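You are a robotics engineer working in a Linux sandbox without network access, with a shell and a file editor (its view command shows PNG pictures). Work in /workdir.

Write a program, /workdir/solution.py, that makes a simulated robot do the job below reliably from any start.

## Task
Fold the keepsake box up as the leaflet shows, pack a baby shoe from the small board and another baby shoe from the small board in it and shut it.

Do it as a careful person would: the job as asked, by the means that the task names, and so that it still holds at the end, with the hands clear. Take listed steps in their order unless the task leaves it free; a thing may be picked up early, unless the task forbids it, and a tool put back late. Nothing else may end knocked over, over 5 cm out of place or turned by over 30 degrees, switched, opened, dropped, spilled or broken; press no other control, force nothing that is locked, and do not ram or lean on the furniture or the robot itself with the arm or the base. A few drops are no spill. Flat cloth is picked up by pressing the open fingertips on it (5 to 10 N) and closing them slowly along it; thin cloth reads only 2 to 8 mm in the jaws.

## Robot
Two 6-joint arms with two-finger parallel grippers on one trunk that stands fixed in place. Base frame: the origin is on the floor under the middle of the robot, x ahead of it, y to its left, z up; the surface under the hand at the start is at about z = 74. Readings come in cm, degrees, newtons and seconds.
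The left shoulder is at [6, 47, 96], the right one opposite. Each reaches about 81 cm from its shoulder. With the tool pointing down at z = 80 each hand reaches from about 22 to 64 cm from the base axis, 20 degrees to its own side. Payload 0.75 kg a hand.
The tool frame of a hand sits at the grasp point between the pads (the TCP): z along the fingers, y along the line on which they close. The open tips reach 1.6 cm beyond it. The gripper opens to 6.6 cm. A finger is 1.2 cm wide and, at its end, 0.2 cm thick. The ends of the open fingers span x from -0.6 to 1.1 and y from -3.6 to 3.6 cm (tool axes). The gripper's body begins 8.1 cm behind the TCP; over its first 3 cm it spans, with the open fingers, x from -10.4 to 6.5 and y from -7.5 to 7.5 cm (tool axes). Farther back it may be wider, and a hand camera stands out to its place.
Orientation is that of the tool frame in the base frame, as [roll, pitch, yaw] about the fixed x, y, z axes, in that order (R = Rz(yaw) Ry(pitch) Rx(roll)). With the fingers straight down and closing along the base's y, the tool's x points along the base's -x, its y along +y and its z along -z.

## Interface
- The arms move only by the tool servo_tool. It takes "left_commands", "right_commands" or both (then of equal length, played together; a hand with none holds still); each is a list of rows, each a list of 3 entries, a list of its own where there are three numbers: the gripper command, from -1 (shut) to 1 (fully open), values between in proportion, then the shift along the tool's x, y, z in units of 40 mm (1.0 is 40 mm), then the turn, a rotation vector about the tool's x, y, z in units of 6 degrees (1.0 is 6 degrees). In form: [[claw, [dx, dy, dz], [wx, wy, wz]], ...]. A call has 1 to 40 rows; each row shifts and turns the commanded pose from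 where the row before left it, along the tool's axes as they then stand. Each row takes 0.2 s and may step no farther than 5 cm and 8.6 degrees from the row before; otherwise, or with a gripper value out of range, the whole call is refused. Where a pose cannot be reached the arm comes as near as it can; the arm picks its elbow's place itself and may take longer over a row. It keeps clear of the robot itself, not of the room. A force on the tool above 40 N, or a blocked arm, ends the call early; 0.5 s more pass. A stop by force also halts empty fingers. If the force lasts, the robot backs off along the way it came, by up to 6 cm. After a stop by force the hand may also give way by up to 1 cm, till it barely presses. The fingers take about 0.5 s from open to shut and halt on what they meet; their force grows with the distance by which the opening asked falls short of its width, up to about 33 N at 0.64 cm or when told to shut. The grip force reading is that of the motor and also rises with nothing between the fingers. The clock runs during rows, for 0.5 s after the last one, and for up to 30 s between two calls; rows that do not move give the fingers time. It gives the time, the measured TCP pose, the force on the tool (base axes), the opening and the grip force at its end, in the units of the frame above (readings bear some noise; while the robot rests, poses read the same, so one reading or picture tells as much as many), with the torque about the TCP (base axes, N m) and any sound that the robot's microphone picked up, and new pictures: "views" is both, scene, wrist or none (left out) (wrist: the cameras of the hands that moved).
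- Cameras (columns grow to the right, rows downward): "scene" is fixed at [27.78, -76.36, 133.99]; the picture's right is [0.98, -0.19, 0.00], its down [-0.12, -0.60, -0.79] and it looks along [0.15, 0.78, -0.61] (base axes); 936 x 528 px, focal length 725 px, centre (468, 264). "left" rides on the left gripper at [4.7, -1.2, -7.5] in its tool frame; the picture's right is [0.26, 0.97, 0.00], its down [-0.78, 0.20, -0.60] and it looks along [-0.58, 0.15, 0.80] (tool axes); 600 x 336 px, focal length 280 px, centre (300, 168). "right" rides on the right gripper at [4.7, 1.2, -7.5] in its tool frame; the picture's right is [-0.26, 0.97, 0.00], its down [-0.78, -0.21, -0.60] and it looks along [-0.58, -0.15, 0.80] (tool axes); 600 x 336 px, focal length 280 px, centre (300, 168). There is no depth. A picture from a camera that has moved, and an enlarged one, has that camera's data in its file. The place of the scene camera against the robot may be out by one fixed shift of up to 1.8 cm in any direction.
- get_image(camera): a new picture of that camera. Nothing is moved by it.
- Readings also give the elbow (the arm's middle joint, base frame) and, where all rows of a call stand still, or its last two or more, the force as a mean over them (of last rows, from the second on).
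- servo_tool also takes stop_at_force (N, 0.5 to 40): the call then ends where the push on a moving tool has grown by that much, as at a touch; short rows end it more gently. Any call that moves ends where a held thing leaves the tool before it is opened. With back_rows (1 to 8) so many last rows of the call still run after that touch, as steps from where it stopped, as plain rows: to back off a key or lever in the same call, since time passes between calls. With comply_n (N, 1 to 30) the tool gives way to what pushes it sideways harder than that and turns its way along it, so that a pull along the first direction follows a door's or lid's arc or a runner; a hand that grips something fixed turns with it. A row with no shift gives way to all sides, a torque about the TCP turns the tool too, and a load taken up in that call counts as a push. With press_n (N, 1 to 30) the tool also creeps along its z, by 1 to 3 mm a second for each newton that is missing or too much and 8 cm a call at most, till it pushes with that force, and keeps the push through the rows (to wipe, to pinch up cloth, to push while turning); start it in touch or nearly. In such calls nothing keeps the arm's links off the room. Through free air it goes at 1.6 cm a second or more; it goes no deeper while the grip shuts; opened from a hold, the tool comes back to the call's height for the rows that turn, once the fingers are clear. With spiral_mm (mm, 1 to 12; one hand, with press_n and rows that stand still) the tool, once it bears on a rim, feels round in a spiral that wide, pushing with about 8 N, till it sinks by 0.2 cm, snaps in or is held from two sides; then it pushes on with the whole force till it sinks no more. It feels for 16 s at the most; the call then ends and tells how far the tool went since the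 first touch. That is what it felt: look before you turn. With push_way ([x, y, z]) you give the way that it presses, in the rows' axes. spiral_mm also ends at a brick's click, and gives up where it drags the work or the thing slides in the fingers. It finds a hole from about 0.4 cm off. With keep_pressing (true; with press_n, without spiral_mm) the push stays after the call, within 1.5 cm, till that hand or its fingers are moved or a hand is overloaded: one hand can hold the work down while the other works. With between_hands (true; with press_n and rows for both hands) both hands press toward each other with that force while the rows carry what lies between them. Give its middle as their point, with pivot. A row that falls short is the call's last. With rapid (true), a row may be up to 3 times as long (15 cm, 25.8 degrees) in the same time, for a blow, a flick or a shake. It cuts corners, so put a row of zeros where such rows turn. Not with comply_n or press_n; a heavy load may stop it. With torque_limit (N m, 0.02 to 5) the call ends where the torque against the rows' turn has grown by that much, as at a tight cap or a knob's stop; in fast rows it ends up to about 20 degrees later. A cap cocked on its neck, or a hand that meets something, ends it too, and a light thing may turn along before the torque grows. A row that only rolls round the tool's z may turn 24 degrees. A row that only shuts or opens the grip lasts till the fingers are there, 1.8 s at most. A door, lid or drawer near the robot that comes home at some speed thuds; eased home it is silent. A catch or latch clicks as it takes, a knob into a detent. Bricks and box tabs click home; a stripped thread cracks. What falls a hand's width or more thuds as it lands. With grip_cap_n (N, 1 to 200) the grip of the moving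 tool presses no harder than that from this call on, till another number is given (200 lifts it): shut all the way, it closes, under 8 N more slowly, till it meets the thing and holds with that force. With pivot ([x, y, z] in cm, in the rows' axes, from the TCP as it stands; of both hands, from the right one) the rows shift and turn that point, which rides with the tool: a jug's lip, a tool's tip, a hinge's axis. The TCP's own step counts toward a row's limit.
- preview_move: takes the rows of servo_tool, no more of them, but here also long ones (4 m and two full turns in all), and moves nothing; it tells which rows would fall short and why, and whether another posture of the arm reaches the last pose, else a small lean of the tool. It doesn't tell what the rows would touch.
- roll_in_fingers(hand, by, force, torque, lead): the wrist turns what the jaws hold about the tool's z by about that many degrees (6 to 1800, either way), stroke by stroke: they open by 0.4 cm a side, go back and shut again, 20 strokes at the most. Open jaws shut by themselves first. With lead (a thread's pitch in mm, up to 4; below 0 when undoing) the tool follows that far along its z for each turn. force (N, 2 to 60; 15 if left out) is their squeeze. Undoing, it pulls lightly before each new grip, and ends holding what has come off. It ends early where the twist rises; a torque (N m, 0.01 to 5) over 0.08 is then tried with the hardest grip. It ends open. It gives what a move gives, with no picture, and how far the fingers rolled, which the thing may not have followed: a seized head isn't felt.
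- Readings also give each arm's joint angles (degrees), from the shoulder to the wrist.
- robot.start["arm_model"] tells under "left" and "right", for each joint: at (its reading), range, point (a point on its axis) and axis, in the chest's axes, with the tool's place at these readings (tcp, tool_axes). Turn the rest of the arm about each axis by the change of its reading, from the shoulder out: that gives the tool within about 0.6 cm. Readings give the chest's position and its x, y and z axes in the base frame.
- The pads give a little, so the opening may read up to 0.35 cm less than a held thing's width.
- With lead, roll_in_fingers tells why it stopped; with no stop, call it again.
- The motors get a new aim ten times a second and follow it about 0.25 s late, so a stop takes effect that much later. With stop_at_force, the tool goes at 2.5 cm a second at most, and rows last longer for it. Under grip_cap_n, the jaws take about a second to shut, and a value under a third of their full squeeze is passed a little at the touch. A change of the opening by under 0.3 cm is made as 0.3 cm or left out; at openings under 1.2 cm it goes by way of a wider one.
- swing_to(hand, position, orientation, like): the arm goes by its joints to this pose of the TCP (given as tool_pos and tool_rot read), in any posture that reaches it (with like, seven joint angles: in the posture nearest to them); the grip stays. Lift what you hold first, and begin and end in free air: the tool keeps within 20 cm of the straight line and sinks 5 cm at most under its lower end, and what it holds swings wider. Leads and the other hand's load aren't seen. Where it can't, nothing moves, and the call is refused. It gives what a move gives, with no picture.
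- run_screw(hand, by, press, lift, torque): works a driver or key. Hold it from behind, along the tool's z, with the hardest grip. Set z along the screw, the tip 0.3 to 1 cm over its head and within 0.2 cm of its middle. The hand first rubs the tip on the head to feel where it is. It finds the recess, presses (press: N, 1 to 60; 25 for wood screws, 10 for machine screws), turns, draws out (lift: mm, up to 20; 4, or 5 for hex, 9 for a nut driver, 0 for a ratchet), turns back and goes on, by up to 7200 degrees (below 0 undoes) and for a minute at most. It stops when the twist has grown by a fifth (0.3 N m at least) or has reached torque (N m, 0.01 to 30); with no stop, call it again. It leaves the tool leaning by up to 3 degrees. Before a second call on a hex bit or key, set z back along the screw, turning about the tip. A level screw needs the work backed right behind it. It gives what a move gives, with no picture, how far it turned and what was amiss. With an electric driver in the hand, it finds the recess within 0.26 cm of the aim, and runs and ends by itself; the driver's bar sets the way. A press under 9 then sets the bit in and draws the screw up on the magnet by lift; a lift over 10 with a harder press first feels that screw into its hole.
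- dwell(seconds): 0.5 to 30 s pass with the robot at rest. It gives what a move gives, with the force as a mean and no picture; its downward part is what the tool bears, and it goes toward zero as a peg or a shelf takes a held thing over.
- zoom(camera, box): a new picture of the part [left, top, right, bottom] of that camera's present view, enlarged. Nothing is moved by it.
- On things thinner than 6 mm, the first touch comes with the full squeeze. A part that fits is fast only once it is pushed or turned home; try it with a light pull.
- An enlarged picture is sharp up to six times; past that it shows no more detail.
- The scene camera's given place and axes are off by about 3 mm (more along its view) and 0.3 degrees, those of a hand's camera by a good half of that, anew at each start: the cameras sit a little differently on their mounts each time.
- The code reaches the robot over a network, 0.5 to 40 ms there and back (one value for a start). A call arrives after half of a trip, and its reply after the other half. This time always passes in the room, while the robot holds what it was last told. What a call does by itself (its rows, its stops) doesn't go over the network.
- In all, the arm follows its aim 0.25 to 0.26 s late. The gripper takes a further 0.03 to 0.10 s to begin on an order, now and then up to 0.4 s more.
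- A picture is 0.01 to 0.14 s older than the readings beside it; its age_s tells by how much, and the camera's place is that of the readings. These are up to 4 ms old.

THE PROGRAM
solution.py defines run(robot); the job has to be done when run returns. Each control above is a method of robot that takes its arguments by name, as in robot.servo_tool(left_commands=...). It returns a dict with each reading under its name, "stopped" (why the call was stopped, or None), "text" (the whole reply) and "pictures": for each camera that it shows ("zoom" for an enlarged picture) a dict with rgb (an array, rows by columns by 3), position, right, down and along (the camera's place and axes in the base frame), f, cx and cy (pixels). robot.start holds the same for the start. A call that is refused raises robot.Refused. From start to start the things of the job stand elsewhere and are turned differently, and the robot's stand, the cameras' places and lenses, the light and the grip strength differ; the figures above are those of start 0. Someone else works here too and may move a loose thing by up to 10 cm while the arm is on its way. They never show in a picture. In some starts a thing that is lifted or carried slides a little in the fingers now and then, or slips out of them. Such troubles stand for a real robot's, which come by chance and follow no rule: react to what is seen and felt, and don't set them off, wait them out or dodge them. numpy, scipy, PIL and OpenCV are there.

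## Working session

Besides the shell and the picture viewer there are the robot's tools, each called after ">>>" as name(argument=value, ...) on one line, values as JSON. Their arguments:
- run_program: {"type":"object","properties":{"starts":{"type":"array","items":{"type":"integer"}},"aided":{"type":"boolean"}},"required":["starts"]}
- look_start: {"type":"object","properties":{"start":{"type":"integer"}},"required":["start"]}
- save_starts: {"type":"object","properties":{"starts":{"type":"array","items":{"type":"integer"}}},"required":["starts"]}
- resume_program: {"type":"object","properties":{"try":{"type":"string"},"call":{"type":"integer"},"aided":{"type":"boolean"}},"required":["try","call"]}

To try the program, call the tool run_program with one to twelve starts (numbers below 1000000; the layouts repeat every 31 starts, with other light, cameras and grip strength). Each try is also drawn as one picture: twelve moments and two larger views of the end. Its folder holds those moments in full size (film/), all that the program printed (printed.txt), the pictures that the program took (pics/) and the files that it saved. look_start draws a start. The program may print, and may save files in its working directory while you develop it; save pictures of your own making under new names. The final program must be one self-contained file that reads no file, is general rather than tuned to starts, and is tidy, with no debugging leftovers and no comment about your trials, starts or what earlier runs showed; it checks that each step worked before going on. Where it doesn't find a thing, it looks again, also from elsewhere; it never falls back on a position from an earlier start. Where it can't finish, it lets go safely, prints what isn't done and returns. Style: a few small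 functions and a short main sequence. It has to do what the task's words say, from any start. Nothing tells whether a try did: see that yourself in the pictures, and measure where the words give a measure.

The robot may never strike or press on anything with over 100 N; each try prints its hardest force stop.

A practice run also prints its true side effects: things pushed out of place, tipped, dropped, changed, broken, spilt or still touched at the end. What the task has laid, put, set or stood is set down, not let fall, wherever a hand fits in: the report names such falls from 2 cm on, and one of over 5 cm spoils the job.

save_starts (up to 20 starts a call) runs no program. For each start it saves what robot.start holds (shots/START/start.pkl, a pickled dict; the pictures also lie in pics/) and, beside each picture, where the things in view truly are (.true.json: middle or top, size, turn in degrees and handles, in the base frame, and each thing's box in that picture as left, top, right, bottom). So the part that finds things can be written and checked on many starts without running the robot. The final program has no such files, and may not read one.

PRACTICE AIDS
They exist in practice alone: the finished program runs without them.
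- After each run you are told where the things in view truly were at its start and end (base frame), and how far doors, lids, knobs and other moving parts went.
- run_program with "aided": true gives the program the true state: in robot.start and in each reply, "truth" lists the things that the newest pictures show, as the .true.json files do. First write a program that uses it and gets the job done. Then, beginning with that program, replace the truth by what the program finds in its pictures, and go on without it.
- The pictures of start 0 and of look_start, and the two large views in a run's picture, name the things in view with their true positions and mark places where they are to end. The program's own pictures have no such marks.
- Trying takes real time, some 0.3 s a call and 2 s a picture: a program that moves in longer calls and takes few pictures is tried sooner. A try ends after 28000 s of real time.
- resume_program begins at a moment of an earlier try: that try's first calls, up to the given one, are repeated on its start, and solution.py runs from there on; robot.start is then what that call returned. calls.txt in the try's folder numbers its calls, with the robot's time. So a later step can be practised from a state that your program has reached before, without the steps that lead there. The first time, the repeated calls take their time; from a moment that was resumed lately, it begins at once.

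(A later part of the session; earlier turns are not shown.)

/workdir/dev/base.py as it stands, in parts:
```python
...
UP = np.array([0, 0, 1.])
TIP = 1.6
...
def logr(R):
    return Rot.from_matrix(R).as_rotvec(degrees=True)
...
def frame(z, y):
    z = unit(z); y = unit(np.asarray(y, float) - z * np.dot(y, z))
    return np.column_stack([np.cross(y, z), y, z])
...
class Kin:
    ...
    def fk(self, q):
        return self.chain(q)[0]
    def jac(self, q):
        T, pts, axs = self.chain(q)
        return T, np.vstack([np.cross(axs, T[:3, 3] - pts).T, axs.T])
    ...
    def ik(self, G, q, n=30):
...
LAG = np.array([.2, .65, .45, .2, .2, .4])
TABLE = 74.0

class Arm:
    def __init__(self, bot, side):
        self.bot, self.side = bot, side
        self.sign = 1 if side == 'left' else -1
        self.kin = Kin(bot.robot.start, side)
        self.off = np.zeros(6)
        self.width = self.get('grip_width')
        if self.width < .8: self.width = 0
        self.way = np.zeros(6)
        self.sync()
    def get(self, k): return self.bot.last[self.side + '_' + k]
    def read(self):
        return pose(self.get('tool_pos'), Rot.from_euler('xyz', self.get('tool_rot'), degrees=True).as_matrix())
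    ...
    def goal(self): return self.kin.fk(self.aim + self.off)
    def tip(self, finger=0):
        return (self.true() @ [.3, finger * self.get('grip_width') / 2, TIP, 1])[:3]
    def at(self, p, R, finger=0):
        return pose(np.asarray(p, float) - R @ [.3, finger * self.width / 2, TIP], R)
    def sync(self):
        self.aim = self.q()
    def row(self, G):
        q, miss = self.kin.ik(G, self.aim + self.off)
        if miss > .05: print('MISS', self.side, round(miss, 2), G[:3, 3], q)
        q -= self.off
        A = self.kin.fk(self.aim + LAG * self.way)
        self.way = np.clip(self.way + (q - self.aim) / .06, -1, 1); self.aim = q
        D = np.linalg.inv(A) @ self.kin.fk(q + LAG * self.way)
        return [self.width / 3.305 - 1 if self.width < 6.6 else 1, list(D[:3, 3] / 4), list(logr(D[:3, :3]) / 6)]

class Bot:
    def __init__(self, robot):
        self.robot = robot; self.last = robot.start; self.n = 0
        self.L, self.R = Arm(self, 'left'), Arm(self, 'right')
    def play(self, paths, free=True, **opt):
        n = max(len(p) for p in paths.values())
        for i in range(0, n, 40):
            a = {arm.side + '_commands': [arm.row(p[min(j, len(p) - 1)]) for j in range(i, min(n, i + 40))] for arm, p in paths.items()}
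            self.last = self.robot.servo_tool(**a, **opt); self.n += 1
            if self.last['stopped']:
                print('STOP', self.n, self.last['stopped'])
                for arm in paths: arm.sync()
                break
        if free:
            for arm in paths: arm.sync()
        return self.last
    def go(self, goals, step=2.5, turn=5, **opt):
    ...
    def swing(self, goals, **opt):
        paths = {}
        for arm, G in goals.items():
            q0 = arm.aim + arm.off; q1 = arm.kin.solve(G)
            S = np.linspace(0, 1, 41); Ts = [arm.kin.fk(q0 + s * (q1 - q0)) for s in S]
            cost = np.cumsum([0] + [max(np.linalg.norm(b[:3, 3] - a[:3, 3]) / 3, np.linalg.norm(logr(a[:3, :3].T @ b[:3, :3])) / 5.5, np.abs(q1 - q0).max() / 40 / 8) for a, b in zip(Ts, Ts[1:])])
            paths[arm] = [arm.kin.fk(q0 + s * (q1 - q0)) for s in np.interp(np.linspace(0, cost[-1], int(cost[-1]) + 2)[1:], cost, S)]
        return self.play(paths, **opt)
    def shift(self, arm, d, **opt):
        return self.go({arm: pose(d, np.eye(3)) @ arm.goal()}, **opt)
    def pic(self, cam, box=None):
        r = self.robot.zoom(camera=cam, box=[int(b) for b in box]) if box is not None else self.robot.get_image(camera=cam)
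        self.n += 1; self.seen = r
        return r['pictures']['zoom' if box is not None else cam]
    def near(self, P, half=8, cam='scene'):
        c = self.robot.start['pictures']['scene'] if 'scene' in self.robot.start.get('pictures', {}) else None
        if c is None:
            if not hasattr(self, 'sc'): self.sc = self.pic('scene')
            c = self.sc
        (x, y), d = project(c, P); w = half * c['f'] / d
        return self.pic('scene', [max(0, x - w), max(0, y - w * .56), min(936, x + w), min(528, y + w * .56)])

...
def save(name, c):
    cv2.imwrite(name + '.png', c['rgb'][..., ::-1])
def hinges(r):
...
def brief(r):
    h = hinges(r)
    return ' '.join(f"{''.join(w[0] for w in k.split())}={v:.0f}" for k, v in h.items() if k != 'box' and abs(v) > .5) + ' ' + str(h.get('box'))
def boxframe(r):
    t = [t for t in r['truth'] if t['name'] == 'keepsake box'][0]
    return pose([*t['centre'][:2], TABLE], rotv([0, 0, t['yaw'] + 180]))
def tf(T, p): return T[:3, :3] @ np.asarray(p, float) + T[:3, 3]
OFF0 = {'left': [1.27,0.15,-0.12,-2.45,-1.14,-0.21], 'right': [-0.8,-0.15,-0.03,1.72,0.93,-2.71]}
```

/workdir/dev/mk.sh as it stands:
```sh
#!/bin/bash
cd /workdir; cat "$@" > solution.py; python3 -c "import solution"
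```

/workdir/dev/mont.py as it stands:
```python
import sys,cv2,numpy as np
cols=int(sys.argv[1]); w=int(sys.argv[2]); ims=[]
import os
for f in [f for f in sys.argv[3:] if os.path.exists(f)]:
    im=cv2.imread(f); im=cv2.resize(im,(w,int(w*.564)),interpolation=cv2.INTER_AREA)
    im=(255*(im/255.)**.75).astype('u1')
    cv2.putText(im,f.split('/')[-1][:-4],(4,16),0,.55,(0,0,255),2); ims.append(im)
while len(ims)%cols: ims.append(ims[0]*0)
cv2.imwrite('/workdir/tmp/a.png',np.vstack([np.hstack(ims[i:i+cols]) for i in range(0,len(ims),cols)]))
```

```bash
cd /workdir; cat > tmp/k.py <<'E'
import sys,glob; sys.path.insert(0,'dev')
from base import *
import matplotlib
D=pickle.load(open(sorted(glob.glob('runs/*/k.pkl'))[-1],'rb'))
E
cat > tmp/k.py <<'E'
import sys,glob; sys.path.insert(0,'dev')
from base import *
D=pickle.load(open(sorted(glob.glob('runs/*/k.pkl'))[-1],'rb'))
XX=[];YY=[]
for n,(side,seq) in enumerate(D['log']):
    K=Kin(D['start'],side); X=[];Y=[]
    for l in seq:
        T,J=K.jac(l['q']); tau=-(J[:3].T@np.array(l['F'])/100+J[3:].T@np.array(l['M']))
        X.append(l['qc']-l['q']);Y.append(tau)
        if n in(1,): print(l['tip'],l['F'],l['M'],X[-1],tau)
    X=np.array(X);Y=np.array(Y); X-=X.mean(0);Y-=Y.mean(0); XX.append(X);YY.append(Y)
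    print(side,'deg/Nm',(X*Y).sum(0)/(Y*Y).sum(0),'spread',Y.std(0),'z',[round(l['tip'][2],2) for l in seq if l['F'][2]>5][:9:2])
X=np.vstack(XX);Y=np.vstack(YY);k=(X*Y).sum(0)/(Y*Y).sum(0);print(k,(X-k*Y).std(0))
E
python3 tmp/k.py
```

```text
right deg/Nm [0.77 0.2  0.38 0.99 0.41 1.07] spread [0.58 1.87 0.96 0.22 0.84 0.06] z [np.float64(74.06), np.float64(74.04), np.float64(74.05)]
[ 45.08 -42.    74.73] [-1.33, -0.29, 1.13] [0.01, -0.02, -0.01] [-0.03  0.64 -0.19  0.6   0.2   0.1 ] [ 0.04  0.19 -0.35 -0.02 -0.02 -0.01]
[ 45.21 -42.    74.56] [-1.25, -0.32, 1.27] [0.07, -0.01, 0.03] [-0.03  0.67 -0.3   1.04  0.12 -0.52] [ 0.02  0.26 -0.28 -0.01  0.05 -0.  ]
[ 45.21 -41.99  74.43] [-4.95, -0.43, 5.93] [-0.05, 0.08, 0.01] [-0.01  0.92 -0.37 -0.79  0.18  1.42] [-0.13  1.23 -1.05  0.    0.08  0.03]
[ 45.38 -41.99  74.41] [-11.67, -2.01, 14.75] [-0.04, 0.23, 0.03] [ 0.    1.21 -0.34  0.54  0.09 -0.39] [ 0.07  3.14 -2.42 -0.03  0.19  0.04]
[ 45.39 -42.    74.39] [-15.54, -2.69, 20.69] [-0.04, 0.29, 0.0] [-0.02  1.65 -0.37 -4.8   0.16  4.97] [ 0.13  4.61 -2.98 -0.07  0.19  0.01]
[ 45.41 -42.    74.38] [-21.99, -3.17, 26.47] [-0.12, 0.44, -0.1] [-0.22  1.97 -1.17  1.75 -0.27 -1.91] [ 0.04  5.42 -4.81 -0.17  0.44 -0.05]
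[ 45.28 -41.96  74.44] [3.89, 0.4, 1.08] [-0.05, -0.04, 0.02] [ 0.31  0.2   1.03 -5.54  0.43  6.35] [ 0.05  1.24  2.02  0.09 -0.43  0.04]
[ 45.32 -41.98  74.39] [-17.71, -4.74, 21.98] [-0.08, 0.35, -0.02] [ 0.84  1.75 -0.86  5.08  0.06 -4.43] [ 0.81  4.52 -3.93 -0.11  0.16  0.01]
[ 45.29 -41.99  74.43] [1.1, 2.15, 2.11] [0.02, -0.02, -0.01] [-0.47  0.53  0.46 -3.07  0.42  3.47] [-0.76  1.14  1.13  0.01  0.15 -0.02]
right deg/Nm [  0.81   0.28   0.26 -28.    -0.67  41.54] spread [0.38 1.91 2.16 0.07 0.22 0.03] z [np.float64(74.43), np.float64(74.39), np.float64(74.39)]
right deg/Nm [0.68 0.16 0.32 0.76 0.49 1.4 ] spread [0.48 2.16 0.94 0.26 1.03 0.04] z [np.float64(74.17), np.float64(74.15), np.float64(74.19), np.float64(74.18)]
right deg/Nm [0.66 0.17 0.22 0.62 0.44 5.15] spread [0.36 1.93 1.05 0.24 1.16 0.03] z [np.float64(74.23), np.float64(74.24), np.float64(74.21), np.float64(74.21)]
right deg/Nm [0.75 0.16 0.39 0.69 0.37 3.08] spread [0.44 2.07 1.15 0.26 0.99 0.03] z [np.float64(74.34), np.float64(74.34), np.float64(74.33), np.float64(74.33)]
left deg/Nm [0.61 0.24 0.28 1.91 0.31 4.67] spread [0.52 1.99 1.6  0.09 0.63 0.03] z [np.float64(74.22), np.float64(74.18), np.float64(74.21)]
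left deg/Nm [0.64 0.24 0.21 0.52 0.38 4.43] spread [0.51 1.88 1.02 0.25 1.18 0.05] z [np.float64(74.01), np.float64(73.99), np.float64(73.95), np.float64(73.97)]
left deg/Nm [0.75 0.19 0.18 0.68 0.41 1.54] spread [0.31 2.27 0.93 0.12 1.17 0.04] z [np.float64(73.94), np.float64(73.92), np.float64(73.92), np.float64(73.95), np.float64(73.91)]
[0.7  0.2  0.28 0.36 0.4  4.95] [0.14 0.29 0.21 1.21 0.24 1.22]
```

```bash
cd /workdir; python3 - <<'E'
s=open('dev/base.py').read()
a=s.index('    def sync(self)'); b=s.index('class Bot')
s=s[:a]+'''    def sync(self):
        self.aim = self.q()
    def row(self, G, load):
        q, miss = self.kin.ik(G, self.aim + self.off)
        if miss > .05: print('MISS', self.side, round(miss, 2), G[:3, 3], q)
        T, J = self.kin.jac(q); q = q - self.off
        bend = GIVE * ((J[:3].T @ load + J[3:].T @ np.cross(TIP * T[:3, 2], load)) / 100)
        A = self.kin.fk(self.aim + self.bend + LAG * self.way)
        self.way = np.clip(self.way + (q + bend - self.aim - self.bend) / .06, -1, 1); self.aim, self.bend, self.load = q, bend, load
        D = np.linalg.inv(A) @ self.kin.fk(q + bend + LAG * self.way)
        return [self.width / 3.305 - 1 if self.width < 6.6 else 1, list(D[:3, 3] / 4), list(logr(D[:3, :3]) / 6)]

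'''+s[b:]
s=s.replace("self.way = np.zeros(6)\n","self.way, self.bend, self.load = np.zeros(6), np.zeros(6), np.zeros(3)\n")
s=s.replace("TABLE = 74.0","GIVE = np.array([.7, .2, .28, .7, .42, 2.])\nTABLE = 74.0")
s=s.replace('''    def play(self, paths, free=True, **opt):
        n = max(len(p) for p in paths.values())
''','''    def play(self, paths, free=True, load=None, **opt):
        n = max(len(p) for p in paths.values())
        loads = {arm: np.linspace(arm.load, arm.load if load is None else load[arm] if isinstance(load, dict) else load, len(p) + 1)[1:] for arm, p in paths.items()}
''')
s=s.replace("arm.row(p[min(j, len(p) - 1)])","arm.row(p[min(j, len(p) - 1)], loads[arm][min(j, len(p) - 1)])")
s=s.replace("            for arm in paths: arm.sync()\n        return","            for arm in paths:\n                if not arm.load.any(): arm.sync()\n        return")
s=s.replace('''    def shift(self''','''    def press(self, arm, p, R, force, finger=0):
        self.go({arm: arm.at(p + 2.0 * UP, R, finger)})
        self.go({arm: arm.at(p + .6 * UP, R, finger)}, step=.7)
        self.go({arm: arm.at(p + .1 * UP, R, finger)}, step=.3, free=False)
        self.play({arm: [arm.goal()] * 3}, load=-force * UP)
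    def shift(self''')
open('dev/base.py','w').write(s)
E
cat > dev/e3.py <<'E'
def run(robot):
    b=Bot(robot); L,R=b.L,b.R
    L.off=np.array(OFF0['left']); R.off=np.array(OFF0['right'])
    B=boxframe(robot.start); u,v=B[:3,0],B[:3,1]
    b.swing({R:R.at(tf(B,[-15,-8,12]),frame(-UP,-u))})
    L.width=0
    RL=frame(-UP-.35*v+.1*u,u)
    b.swing({L:L.at(tf(B,[-1,5,10]),RL)})
    b.press(L,tf(B,[-1,5,.3]),RL,12)
    print('hold',tf(np.linalg.inv(B),L.tip()),L.get('ft_force'),brief(b.last))
    for k,(w,th) in enumerate([(4,10),(4,35),(0,35),(0,5)]):
        B=boxframe(b.last)
        R.width=w
        Rr=frame(-UP+np.tan(np.radians(th))*u-.2*v*(th>20),-u); fg=1
        p=tf(B,[-14.5,-6,0])
        b.go({R:R.at(p+5*UP,Rr,fg)})
        b.press(R,p,Rr,2,fg)
        def log(t): print(k,t,tf(np.linalg.inv(B),R.tip(fg)),R.get('ft_force'),brief(b.last))
        log('down')
        b.shift(R,.9*u,step=.4); log('in')
        b.shift(R,0*u,load=5*u-2*UP); log('push')
        save(f'a{k}',b.pic('right')); save(f'b{k}',b.near(p,9))
        b.shift(R,0*u,load=5*u); log('push')
        for i in range(4):
            b.shift(R,.5*UP+.08*i*u,step=.3); log('up')
        save(f'c{k}',b.near(p,9))
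        b.shift(R,-3*u+1*UP,load=np.zeros(3)); log('out')
        if hinges(b.last)['right side']>3:
            R.width=0; Rr=frame(-UP,-u); p=tf(boxframe(b.last),[-12,-5,.3])
            b.go({R:R.at(p+6*UP,Rr)}); b.press(R,p,Rr,3); b.shift(R,4*UP,load=np.zeros(3)); log('flat')
E
dev/mk.sh dev/base.py dev/e3.py
```

```text
(no output)
```

>>> run_program(starts=[0], aided=true)

```text
start 0: the program ran to its end; ended at 62 s after 70 calls; force stops 0; side effects: keepsake is still touched; picture: runs/009_start0/film.png
truly, at the start (base frame, cm): keepsake box middle [41.0, -1.6, 74.1], turned -171.0 degrees; baby shoe middle [44.2, 27.9, 76.2], turned -68.0 degrees; keepsake box inside top [41.0, -1.8, 74.3], turned -171.0 degrees; baby shoe middle [30.9, 23.5, 76.2], turned -73.0 degrees; keepsake box right side middle [30.2, -3.4, 74.1], turned to -0.0 degrees (shut 90.0, open 0.0); keepsake box right back ear middle [32.0, -14.0, 74.1], turned to 0.0 degrees (shut 90.0, open 0.0); keepsake box back wall middle [42.8, -12.4, 74.1], turned to -0.0 degrees (shut 90.0, open 0.0); keepsake box right front ear middle [28.5, 7.2, 74.1], turned to -0.0 degrees (shut 90.0, open 0.0); keepsake box right lid wing middle [34.9, -24.6, 74.1], turned to 0.0 degrees (shut 90.0, open 0.0); keepsake box lid middle [44.5, -22.6, 74.1], turned to 0.0 degrees (shut 90.0, open 0.0); keepsake box front wall middle [39.2, 9.2, 74.1], turned to -0.0 degrees (shut 90.0, open 0.0); keepsake box left side middle [51.8, 0.2, 74.1], turned to -0.0 degrees (shut 90.0, open 0.0); keepsake box left back ear middle [53.5, -10.4, 74.1], turned to 0.0 degrees (shut 90.0, open 0.0); keepsake box wall top middle [38.7, 12.2, 74.1], turned to -0.0 degrees (shut 90.0, open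 0.0); small board middle [37.5, 25.8, 74.2], turned -71.0 degrees; keepsake box inner wall middle [38.2, 15.2, 74.1], turned to -0.0 degrees (shut 90.0, open 0.0)
truly, at the end (base frame, cm): keepsake box middle [41.2, -1.4, 74.1], turned -169.0 degrees; baby shoe middle [44.2, 27.9, 76.2], turned -68.0 degrees; keepsake box inside top [41.2, -1.6, 74.3], turned -169.0 degrees; baby shoe middle [30.9, 23.5, 76.2], turned -73.0 degrees; keepsake box front wall middle [39.1, 9.3, 74.2], turned to 0.0 degrees (shut 90.0, open 0.0); keepsake box right back ear middle [32.5, -14.0, 74.2], turned to 0.0 degrees (shut 90.0, open 0.0); keepsake box wall top middle [38.6, 12.3, 74.2], turned to -0.0 degrees (shut 90.0, open 0.0); keepsake box right side middle [30.5, -3.5, 74.2], turned to 1.2 degrees (shut 90.0, open 0.0); keepsake box right front ear middle [28.5, 7.1, 74.2], turned to 0.0 degrees (shut 90.0, open 0.0); keepsake box inner wall middle [38.0, 15.3, 74.2], turned to -0.0 degrees (shut 90.0, open 0.0); keepsake box left side middle [51.9, 0.6, 74.2], turned to 0.1 degrees (shut 90.0, open 0.0); keepsake box left front ear middle [49.9, 11.2, 74.2], turned to 0.0 degrees (shut 90.0, open 0.0); keepsake box back wall middle [43.2, -12.2, 74.1], turned to 0.0 degrees (shut 90.0, open 0.0); keepsake box right lid wing middle [35.6, -24.5, 74.2], turned to 0.0 degrees (shut 90.0, open 0.0); keepsake box left back ear middle [53.9, -10.0, 74.2], turned to 0.0 degrees (shut 90.0, open 0.0); small board middle [37.5, 25.8, 74.2], turned -71.0 degrees
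truly, parts that move: keepsake box right side turns from 90 (shut) to 0 (open) degrees: -0 at the start, -0 to 1.2 on the way, 1.2 at the end; keepsake box right back ear turns from 90 (shut) to 0 (open) degrees: 0 at the start, 0 to 0 on the way, 0 at the end; keepsake box back wall turns from 90 (shut) to 0 (open) degrees: -0 at the start, -0 to -0 on the way, 0 at the end; keepsake box right front ear turns from 90 (shut) to 0 (open) degrees: -0 at the start, -0 to -0 on the way, 0 at the end; keepsake box right lid wing turns from 90 (shut) to 0 (open) degrees: 0 at the start, 0 to 0 on the way, 0 at the end; keepsake box lid turns from 90 (shut) to 0 (open) degrees: 0 at the start, 0 to 0 on the way, -0 at the end; keepsake box front wall turns from 90 (shut) to 0 (open) degrees: -0 at the start, -0 to -0 on the way, 0 at the end; keepsake box left side turns from 90 (shut) to 0 (open) degrees: -0 at the start, -0 to 0.1 on the way, 0.1 at the end
70.0, 0)
0 up [-12.49  -6.16   1.33] [-0.1, 0.0, -1.8]  ([41.1, -1.5, 74.1], -170.0, 0)
0 up [-12.48  -6.23   1.78] [-0.6, -0.1, -2.0]  ([41.1, -1.5, 74.1], -170.0, 0)
0 up [-12.18  -6.24   2.3 ] [-0.1, -0.2, -1.8]  ([41.1, -1.5, 74.1], -170.0, 0)
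0 out [-16.08  -5.87   3.11] [0.9, 2.3, -1.3]  ([41.1, -1.5, 74.1], -170.0, 0)
1 down [-14.91  -6.19   4.48] [0.2, 0.4, 0.6]  ([41.1, -1.5, 74.1], -170.0, 0)
1 in [-13.88  -6.13   4.36] [-1.2, -2.9, 0.2]  ([41.1, -1.5, 74.1], -170.0, 0)
1 push [-12.92  -6.4    4.7 ] [-0.5, -1.8, -0.4]  ([41.1, -1.5, 74.1], -170.0, 0)
1 push [-12.72  -6.33   4.94] [-0.1, -0.8, -1.2]  ([41.1, -1.5, 74.1], -170.0, 0)
1 up [-12.75  -6.46   5.17] [0.3, 2.3, -1.3]  ([41.1, -1.5, 74.1], -170.0, 0)
1 up [-12.76  -6.66   5.51] [0.0, 1.0, -2.0]  ([41.1, -1.5, 74.1], -170.0, 0)
1 up [-12.45  -6.38   6.08] [-0.3, -0.5, -2.0]  ([41.1, -1.5, 74.1], -170.0, 0)
1 up [-12.18  -6.4    6.59] [0.4, 0.4, -2.1]  ([41.1, -1.5, 74.1], -170.0, 0)
1 out [-15.94  -5.94   7.81] [1.7, 2.3, -2.0]  ([41.1, -1.5, 74.1], -170.0, 0)
2 down [-14.45  -5.97   6.4 ] [-0.2, 0.7, 1.9]  ([41.1, -1.5, 74.1], -170.0, 0)
2 in [-13.54  -5.94   6.37] [-1.9, -2.7, 0.9]  ([41.1, -1.5, 74.1], -170.0, 0)
2 push [-12.56  -6.28   6.75] [0.7, -0.6, -0.1]  ([41.1, -1.5, 74.1], -170.0, 0)
2 push [-12.38  -6.1    6.99] [-1.2, 0.4, -0.6]  ([41.1, -1.5, 74.1], -170.0, 0)
2 up [-12.52  -6.28   7.31] [-0.7, 2.9, -1.3]  ([41.1, -1.5, 74.1], -170.0, 0)
2 up [-12.53  -6.39   7.65] [-0.5, 1.2, -1.4]  ([41.1, -1.5, 74.1], -170.0, 0)
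2 up [-12.42  -6.48   8.12] [-0.8, -0.5, -1.3]  ([41.1, -1.5, 74.1], -170.0, 0)
2 up [-12.03  -6.25   8.7 ] [-0.6, 0.0, -2.9]  ([41.1, -1.5, 74.1], -170.0, 0)
2 out [-15.89  -5.9    9.68] [1.0, 1.7, -1.1]  ([41.1, -1.5, 74.1], -170.0, 0)
3 down [-14.54  -6.05   0.09] [1.2, -0.9, 7.5]  ([41.1, -1.5, 74.1], -170.0, 0)
3 in [-14.15  -5.93   0.1 ] [-4.0, -3.7, 4.6]  ([41.1, -1.5, 74.1], -170.0, 0)
3 push [-13.76  -6.01   0.13] [-6.3, -1.9, 0.4]  ([41.1, -1.5, 74.1], -170.0, 0)
3 push [-13.69  -6.05   0.15] [-4.0, -2.1, 0.5] rs=1 ([41.1, -1.5, 74.1], -169.0, 0)
3 up [-13.5   -6.09   0.65] [-0.8, 0.5, -2.0] rs=1 ([41.2, -1.4, 74.1], -169.0, 0)
3 up [-12.6   -6.35   1.45] [-0.4, 0.1, -1.4] rs=1 ([41.2, -1.4, 74.1], -169.0, 0)
3 up [-12.55  -6.3    1.98] [-1.2, -0.2, -2.5] rs=1 ([41.2, -1.4, 74.1], -169.0, 0)
3 up [-12.36  -6.35   2.44] [0.8, -0.1, -1.9] rs=1 ([41.2, -1.4, 74.1], -169.0, 0)
3 out [-16.34  -5.88   3.14] [0.6, 2.0, -1.2] rs=1 ([41.2, -1.4, 74.1], -169.0, 0)
```

```bash
cd /workdir; d=$(ls -d runs/* | tail -1); head -14 $d/printed.txt; python3 dev/mont.py 3 500 $d/{a,b,c}0.png $d/{a,b,c}1.png $d/{a,b,c}2.png $d/{a,b,c}3.png
```

```text
hold [-0.98  5.    0.47] [0.1, 0.3, 14.9]  ([41.0, -1.6, 74.1], -171.0, 0)
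0 down [-14.41  -5.84   0.13] [-0.4, -0.1, 11.3]  ([41.0, -1.6, 74.1], -171.0, 0)
0 in [-14.37  -5.84   0.11] [-7.0, -7.3, 10.9]  ([41.0, -1.6, 74.1], -171.0, 0)
0 push [-13.54  -5.8    0.23] [-4.2, -2.0, -1.1]  ([41.0, -1.5, 74.1], -170.0, 0)
0 push [-13.48  -5.8    0.26] [-4.9, -0.7, -0.8]  ([41.1, -1.5, 74.1], -170.0, 0)
0 up [-12.59  -6.26   0.77] [0.5, -0.2, -1.3]  ([41.1, -1.5, 74.1], -170.0, 0)
0 up [-12.49  -6.16   1.33] [-0.1, 0.0, -1.8]  ([41.1, -1.5, 74.1], -170.0, 0)
0 up [-12.48  -6.23   1.78] [-0.6, -0.1, -2.0]  ([41.1, -1.5, 74.1], -170.0, 0)
0 up [-12.18  -6.24   2.3 ] [-0.1, -0.2, -1.8]  ([41.1, -1.5, 74.1], -170.0, 0)
0 out [-16.08  -5.87   3.11] [0.9, 2.3, -1.3]  ([41.1, -1.5, 74.1], -170.0, 0)
1 down [-14.91  -6.19   4.48] [0.2, 0.4, 0.6]  ([41.1, -1.5, 74.1], -170.0, 0)
1 in [-13.88  -6.13   4.36] [-1.2, -2.9, 0.2]  ([41.1, -1.5, 74.1], -170.0, 0)
1 push [-12.92  -6.4    4.7 ] [-0.5, -1.8, -0.4]  ([41.1, -1.5, 74.1], -170.0, 0)
1 push [-12.72  -6.33   4.94] [-0.1, -0.8, -1.2]  ([41.1, -1.5, 74.1], -170.0, 0)
```

View /workdir/tmp/a.png

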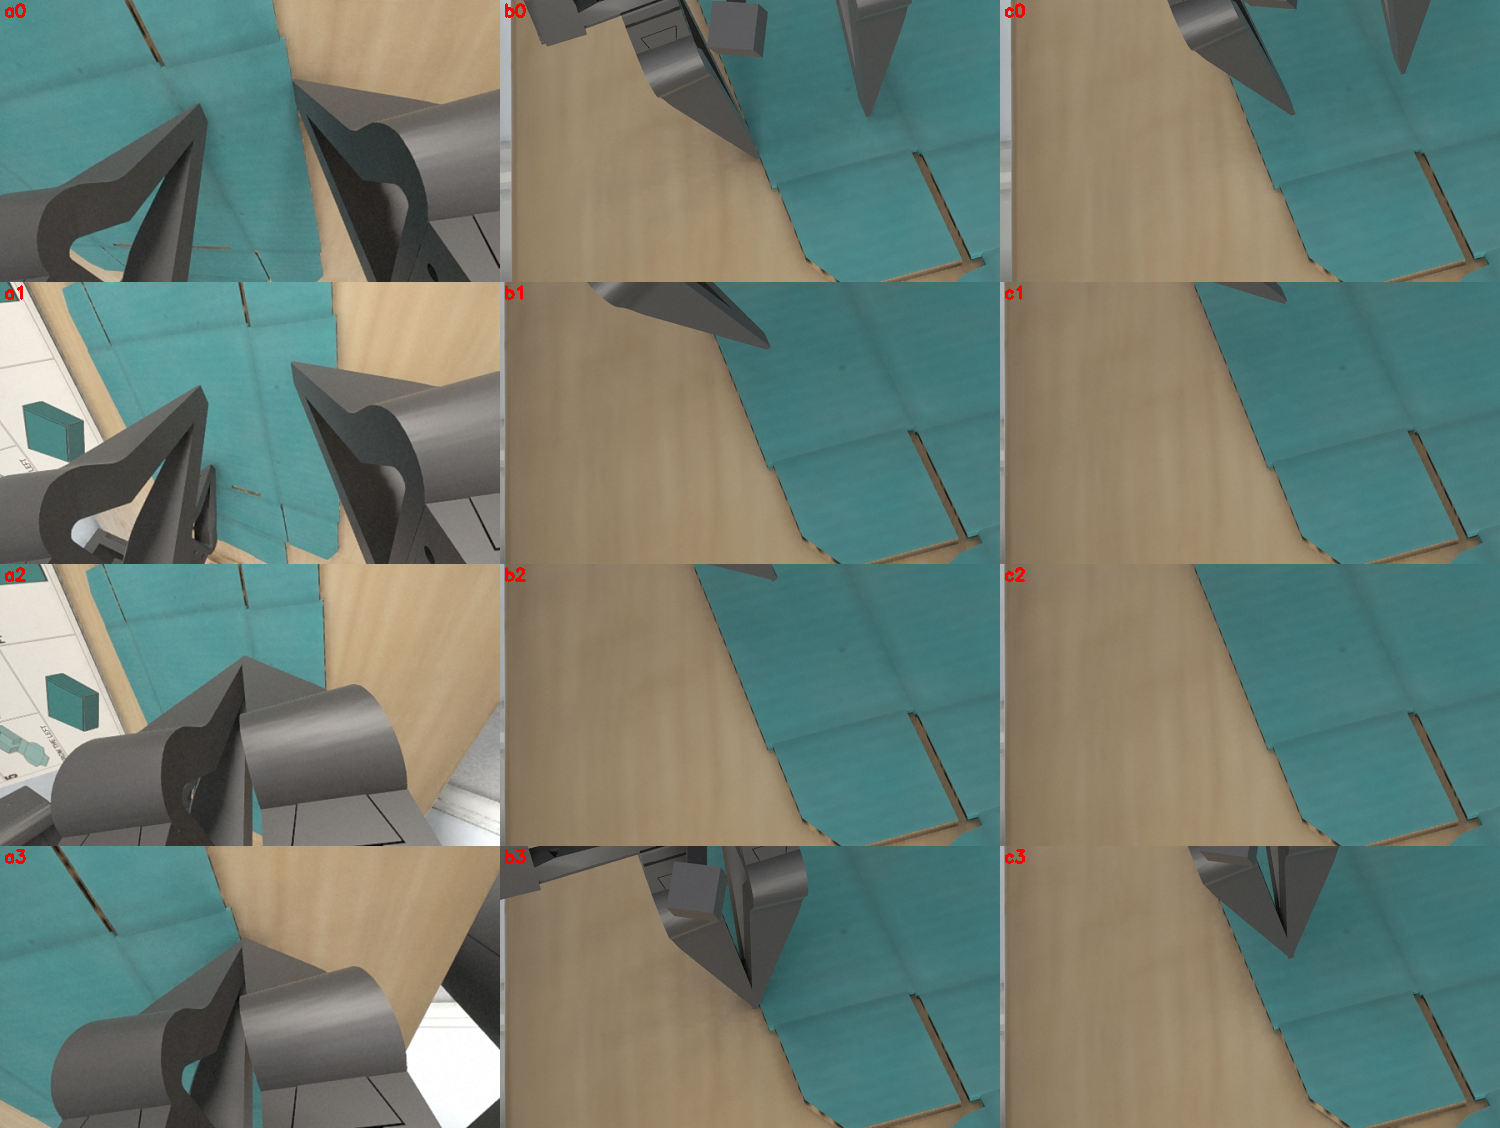

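```bash
cd /workdir; python3 - <<'E'
s=open('dev/base.py').read()
s=s.replace("={v:.0f}","={v:.1f}").replace("abs(v) > .5","abs(v) > .15")
s=s.replace('''    def shift(self''','''    def force(self, arm):
        self.play({arm: [arm.goal()] * 2}, free=False)
        return np.array(arm.get('mean force') if arm.side + '_mean force' in self.last else arm.get('ft_force'))
    def touch(self, arm, p, R, finger=0, level=2.0):
        self.go({arm: arm.at(p + 2.0 * UP, R, finger)})
        self.go({arm: arm.at(p + .9 * UP, R, finger)}, step=.5)
        self.go({arm: arm.at(p + .5 * UP, R, finger)}, step=.2)
        f0 = self.force(arm)[2]
        for i in range(14):
            self.shift(arm, -.1 * UP, free=False)
            if self.force(arm)[2] > f0 + level: break
    def shift(self''')
open('dev/base.py','w').write(s)
E
cat > dev/e3.py <<'E'
def run(robot):
    b=Bot(robot); L,R=b.L,b.R
    L.off=np.array(OFF0['left']); R.off=np.array(OFF0['right'])
    B=boxframe(robot.start); u,v=B[:3,0],B[:3,1]
    b.swing({R:R.at(tf(B,[0,-35,12]),frame(-UP,v))})
    b.pic('scene')
    L.width=0
    RL=frame(-UP-.35*v+.1*u,u)
    b.swing({L:L.at(tf(B,[-1,2,10]),RL)})
    b.press(L,tf(B,[-1,2,.3]),RL,12)
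    for k,(w,th) in enumerate([(6.6,56),(6.6,35),(4,12)]):
        B=boxframe(b.last)
        R.width=w
        Rr=frame(-UP+np.tan(np.radians(th))*v,v); fg=-1
        p=tf(B,[0,-34.3,0])
        b.swing({R:R.at(p+5*UP,Rr,fg)})
        b.touch(R,p,Rr,fg)
        def log(t): print(k,t,tf(np.linalg.inv(B),R.tip(fg)),np.array(R.get('ft_force')),brief(b.last))
        log('down')
        for i in range(6):
            b.shift(R,.35*v,step=.4,free=False); log('in')
        save(f'a{k}',b.pic('right')); save(f'b{k}',b.near(p,7))
        for i in range(7):
            b.shift(R,(.15 if i<4 else .5)*UP+.03*i*v,step=.3,free=False); log('up')
        save(f'c{k}',b.near(p,9))
        b.shift(R,-4*v+1*UP,load=np.zeros(3)); log('out')
E
dev/mk.sh dev/base.py dev/e3.py
```

```text
(no output)
```

>>> run_program(starts=[0], aided=true)

```text
start 0: the program ran to its end; ended at 83 s after 97 calls; force stops 0; side effects: keepsake is still touched; picture: runs/010_start0/film.png
truly, at the start (base frame, cm): keepsake box middle [41.0, -1.6, 74.1], turned -171.0 degrees; baby shoe middle [44.2, 27.9, 76.2], turned -68.0 degrees; keepsake box inside top [41.0, -1.8, 74.3], turned -171.0 degrees; baby shoe middle [30.9, 23.5, 76.2], turned -73.0 degrees; keepsake box right side middle [30.2, -3.4, 74.1], turned to -0.0 degrees (shut 90.0, open 0.0); keepsake box right back ear middle [32.0, -14.0, 74.1], turned to 0.0 degrees (shut 90.0, open 0.0); keepsake box back wall middle [42.8, -12.4, 74.1], turned to -0.0 degrees (shut 90.0, open 0.0); keepsake box right front ear middle [28.5, 7.2, 74.1], turned to -0.0 degrees (shut 90.0, open 0.0); keepsake box right lid wing middle [34.9, -24.6, 74.1], turned to 0.0 degrees (shut 90.0, open 0.0); keepsake box lid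 middle [44.5, -22.6, 74.1], turned to 0.0 degrees (shut 90.0, open 0.0); keepsake box front wall middle [39.2, 9.2, 74.1], turned to -0.0 degrees (shut 90.0, open 0.0); keepsake box left side middle [51.8, 0.2, 74.1], turned to -0.0 degrees (shut 90.0, open 0.0); keepsake box left back ear middle [53.5, -10.4, 74.1], turned to 0.0 degrees (shut 90.0, open 0.0); keepsake box wall top middle [38.7, 12.2, 74.1], turned to -0.0 degrees (shut 90.0, open 0.0); small board middle [37.5, 25.8, 74.2], turned -71.0 degrees; keepsake box inner wall middle [38.2, 15.2, 74.1], turned to -0.0 degrees (shut 90.0, open 0.0)
truly, at the end (base frame, cm): keepsake box middle [41.0, -1.5, 74.1], turned -170.0 degrees; baby shoe middle [44.2, 27.9, 76.2], turned -68.0 degrees; keepsake box inside top [41.0, -1.7, 74.3], turned -170.0 degrees; keepsake box lid flap middle [46.2, -32.3, 74.2], turned to 0.4 degrees (shut 90.0, open 0.0); keepsake box front wall middle [39.2, 9.3, 74.1], turned to 0.0 degrees (shut 90.0, open 0.0); keepsake box right side middle [30.2, -3.3, 74.1], turned to 0.0 degrees (shut 90.0, open 0.0); keepsake box wall top middle [38.6, 12.3, 74.2], turned to -0.0 degrees (shut 90.0, open 0.0); keepsake box left side middle [51.8, 0.3, 74.1], turned to 0.0 degrees (shut 90.0, open 0.0); keepsake box right front ear middle [28.4, 7.3, 74.2], turned to 0.0 degrees (shut 90.0, open 0.0); keepsake box back wall middle [42.8, -12.3, 74.2], turned to 0.1 degrees (shut 90.0, open 0.0); keepsake box lid middle [44.6, -22.5, 74.2], turned to -0.1 degrees (shut 90.0, open 0.0); keepsake box left front ear middle [49.9, 10.9, 74.2], turned to 0.0 degrees (shut 90.0, open 0.0); keepsake box inner wall middle [38.1, 15.3, 74.2], turned to -0.0 degrees (shut 90.0, open 0.0);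 keepsake box left lid wing middle [54.3, -21.2, 74.2], turned to 0.3 degrees (shut 90.0, open 0.0); keepsake box right back ear middle [32.1, -13.9, 74.2], turned to 0.0 degrees (shut 90.0, open 0.0); keepsake box right lid wing middle [34.9, -24.5, 74.2], turned to 0.3 degrees (shut 90.0, open 0.0)
truly, parts that move: keepsake box right side turns from 90 (shut) to 0 (open) degrees: -0 at the start, -0 to -0 on the way, 0 at the end; keepsake box right back ear turns from 90 (shut) to 0 (open) degrees: 0 at the start, 0 to 0 on the way, 0 at the end; keepsake box back wall turns from 90 (shut) to 0 (open) degrees: -0 at the start, -0 to 1.6 on the way, 0.1 at the end; keepsake box right front ear turns from 90 (shut) to 0 (open) degrees: -0 at the start, -0 to -0 on the way, 0 at the end; keepsake box right lid wing turns from 90 (shut) to 0 (open) degrees: 0 at the start, 0 to 0.3 on the way, 0.3 at the end; keepsake box lid turns from 90 (shut) to 0 (open) degrees: 0 at the start, -0.1 to 3.3 on the way, -0.1 at the end; keepsake box front wall turns from 90 (shut) to 0 (open) degrees: -0 at the start, -0 to -0 on the way, 0 at the end; keepsake box left side turns from 90 (shut) to 0 (open) degrees: -0 at the start, -0 to -0 on the way, 0 at the end
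, -1.6, 74.1], -171.0, 0)
1 in [ -0.24 -34.21   0.28] [-0.1 -1.9  2.1] lf=0.5 ([41.0, -1.6, 74.1], -171.0, 0)
1 in [ -0.1  -33.65   0.25] [ 2.4 -1.  -0.6] lf=0.4 ([41.0, -1.6, 74.1], -171.0, 0)
1 in [ -0.05 -33.64   0.27] [ 1.8 -2.6  1.3] lf=0.4 ([41.0, -1.6, 74.1], -171.0, 0)
1 in [  0.06 -33.61   0.25] [ 2.4 -4.1  0.6] lf=0.4 ([41.0, -1.6, 74.1], -171.0, 0)
1 in [  0.13 -33.61   0.26] [ 2.2 -5.1  0.6] lf=0.4 ([41.0, -1.6, 74.1], -171.0, 0)
1 up [  0.01 -33.6    0.26] [ 2.9 -5.3 -1.8] lf=0.4 ([41.0, -1.6, 74.1], -171.0, 0)
1 up [ -0.04 -33.58   0.28] [ 2.4 -6.5 -1.4] lf=0.4 ([41.0, -1.6, 74.1], -171.0, 0)
1 up [ -0.05 -33.6    0.42] [ 2.3 -5.7 -2.5] lf=0.4 l=0.3 ([41.0, -1.5, 74.1], -171.0, 0)
1 up [ -0.06 -33.58   0.5 ] [ 2.  -5.7 -1.7] lf=0.4 l=0.4 bw=0.2 ([41.0, -1.5, 74.1], -171.0, 0)
1 up [ -0.   -33.56   1.04] [ 2.3 -6.  -2.2] lf=0.4 l=1.5 bw=0.6 ([41.0, -1.5, 74.1], -171.0, 0)
1 up [ -0.02 -33.54   1.58] [ 2.4 -6.4 -2. ] lf=0.4 l=2.4 bw=1.0 ([41.0, -1.5, 74.1], -171.0, 0)
1 up [ -0.05 -32.89   2.19] [ 3.  -0.9 -1.9] lf=0.5 ([41.0, -1.5, 74.1], -171.0, 0)
1 out [ -0.15 -35.58   3.38] [-1.  -0.3 -2.4] lf=0.5 ([41.0, -1.5, 74.1], -171.0, 0)
2 down [  0.04 -34.22   0.15] [-1.9 -1.   5.8] lf=0.5 ([41.0, -1.5, 74.1], -171.0, 0)
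2 in [  0.05 -34.21   0.14] [-3.8 -2.7  3.6] lf=0.5 ([41.0, -1.5, 74.1], -171.0, 0)
2 in [  0.19 -34.07   0.15] [-4.5 -3.1  4.9] lf=0.5 ([41.0, -1.5, 74.1], -171.0, 0)
2 in [  0.26 -33.91   0.17] [-3.2 -3.5  5.2] lf=0.5 ([41.0, -1.5, 74.1], -171.0, 0)
2 in [  0.35 -33.71   0.16] [-4.4 -3.6  3.3] lf=0.4 ([41.0, -1.5, 74.1], -171.0, 0)
2 in [  0.37 -33.7    0.16] [-5.7 -5.1  4.9] lf=0.4 ([41.0, -1.5, 74.1], -170.0, 0)
2 in [  0.39 -33.69   0.16] [-3.6 -7.5  5.8] lf=0.4 ([41.0, -1.5, 74.1], -170.0, 0)
2 up [  0.39 -33.69   0.17] [ 0.8 -4.8 -2.4] lf=0.4 ([41.0, -1.5, 74.1], -170.0, 0)
2 up [  0.4  -33.68   0.22] [ 0.6 -6.1 -2.1] lf=0.4 ([41.0, -1.5, 74.1], -170.0, 0)
2 up [  0.38 -33.69   0.45] [ 1.  -5.3 -1.4] lf=0.4 l=0.4 bw=0.3 ([41.0, -1.5, 74.1], -170.0, 0)
2 up [  0.39 -33.66   0.56] [ 0.  -6.8 -2.6] lf=0.4 l=0.7 bw=0.4 ([41.0, -1.5, 74.1], -170.0, 0)
2 up [  0.41 -33.64   1.14] [ 1.7 -6.2 -1.5] lf=0.4 l=1.7 bw=0.9 ([41.0, -1.5, 74.1], -170.0, 0)
2 up [  0.42 -33.61   1.66] [ 0.7 -5.8 -2.1] lf=0.4 l=2.6 bw=1.3 ([41.0, -1.5, 74.1], -170.0, 0)
2 up [  0.41 -33.57   2.03] [ 1.  -6.3 -1.2] lf=0.4 l=3.3 bw=1.6 ([41.0, -1.5, 74.1], -170.0, 0)
2 out [  0.06 -35.74   2.96] [ 3.1  0.4 -0.9] lf=0.4 llw=0.3 ([41.0, -1.5, 74.1], -170.0, 0)
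```

```bash
cd /workdir; d=$(ls -d runs/* | tail -1); head -22 $d/printed.txt; python3 dev/mont.py 3 500 $d/{a,b,c}0.png $d/{a,b,c}1.png $d/{a,b,c}2.png $d/{a,b,c}3.png
```

```text
0 down [ -0.06 -34.33   0.34] [-3.8  1.2  4.6]  ([41.0, -1.6, 74.1], -171.0, 0)
0 in [ -0.05 -34.32   0.33] [ 1.2 -1.6  2.8]  ([41.0, -1.6, 74.1], -171.0, 0)
0 in [ -0.04 -34.26   0.33] [ 2.3 -2.   0. ]  ([41.0, -1.6, 74.1], -171.0, 0)
0 in [ -0.03 -33.91   0.34] [ 2.3 -1.1 -1.3]  ([41.0, -1.6, 74.1], -171.0, 0)
0 in [ -0.04 -33.69   0.34] [ 1.1 -4.   0.8]  ([41.0, -1.6, 74.1], -171.0, 0)
0 in [ -0.04 -33.69   0.33] [ 0.  -4.4  1.1]  ([41.0, -1.6, 74.1], -171.0, 0)
0 in [ -0.03 -33.67   0.33] [ 0.5 -6.3  2.3]  ([41.0, -1.6, 74.1], -171.0, 0)
0 up [ -0.03 -33.68   0.33] [ 2.6 -4.9 -0.7]  ([41.0, -1.6, 74.1], -171.0, 0)
0 up [ -0.03 -33.67   0.34] [ 1.7 -6.1 -2.6]  ([41.0, -1.6, 74.1], -171.0, 0)
0 up [ -0.05 -33.68   0.41] [ 3.6 -6.4 -2.2] l=0.2 ([41.0, -1.6, 74.1], -171.0, 0)
0 up [ -0.04 -33.67   0.53] [ 2.4 -6.9 -2.7] l=0.5 ([41.0, -1.6, 74.1], -170.0, 0)
0 up [ -0.06 -33.64   0.96] [ 3.6 -7.  -2.3] l=1.3 bw=0.4 ([41.0, -1.6, 74.1], -170.0, 0)
0 up [ -0.05 -33.62   1.53] [ 3.2 -6.3 -0.5] l=2.3 bw=0.9 ([41.0, -1.6, 74.1], -171.0, 0)
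0 up [ -0.01 -33.56   1.9 ] [ 2.6 -7.2 -0.9] lf=0.5 l=3.1 bw=1.0 ([41.0, -1.6, 74.1], -170.0, 0)
0 out [ -0.2  -35.68   3.06] [-0.3 -0.2 -1.6] lf=0.5 ([41.0, -1.6, 74.1], -171.0, 0)
1 down [ -0.28 -34.2    0.27] [-2.6 -1.   3.7] lf=0.5 ([41.0, -1.6, 74.1], -171.0, 0)
1 in [ -0.25 -34.2    0.27] [-0.7 -3.5  3.8] lf=0.5 ([41.0, -1.6, 74.1], -171.0, 0)
1 in [ -0.24 -34.21   0.28] [-0.1 -1.9  2.1] lf=0.5 ([41.0, -1.6, 74.1], -171.0, 0)
1 in [ -0.1  -33.65   0.25] [ 2.4 -1.  -0.6] lf=0.4 ([41.0, -1.6, 74.1], -171.0, 0)
1 in [ -0.05 -33.64   0.27] [ 1.8 -2.6  1.3] lf=0.4 ([41.0, -1.6, 74.1], -171.0, 0)
1 in [  0.06 -33.61   0.25] [ 2.4 -4.1  0.6] lf=0.4 ([41.0, -1.6, 74.1], -171.0, 0)
1 in [  0.13 -33.61   0.26] [ 2.2 -5.1  0.6] lf=0.4 ([41.0, -1.6, 74.1], -171.0, 0)
```

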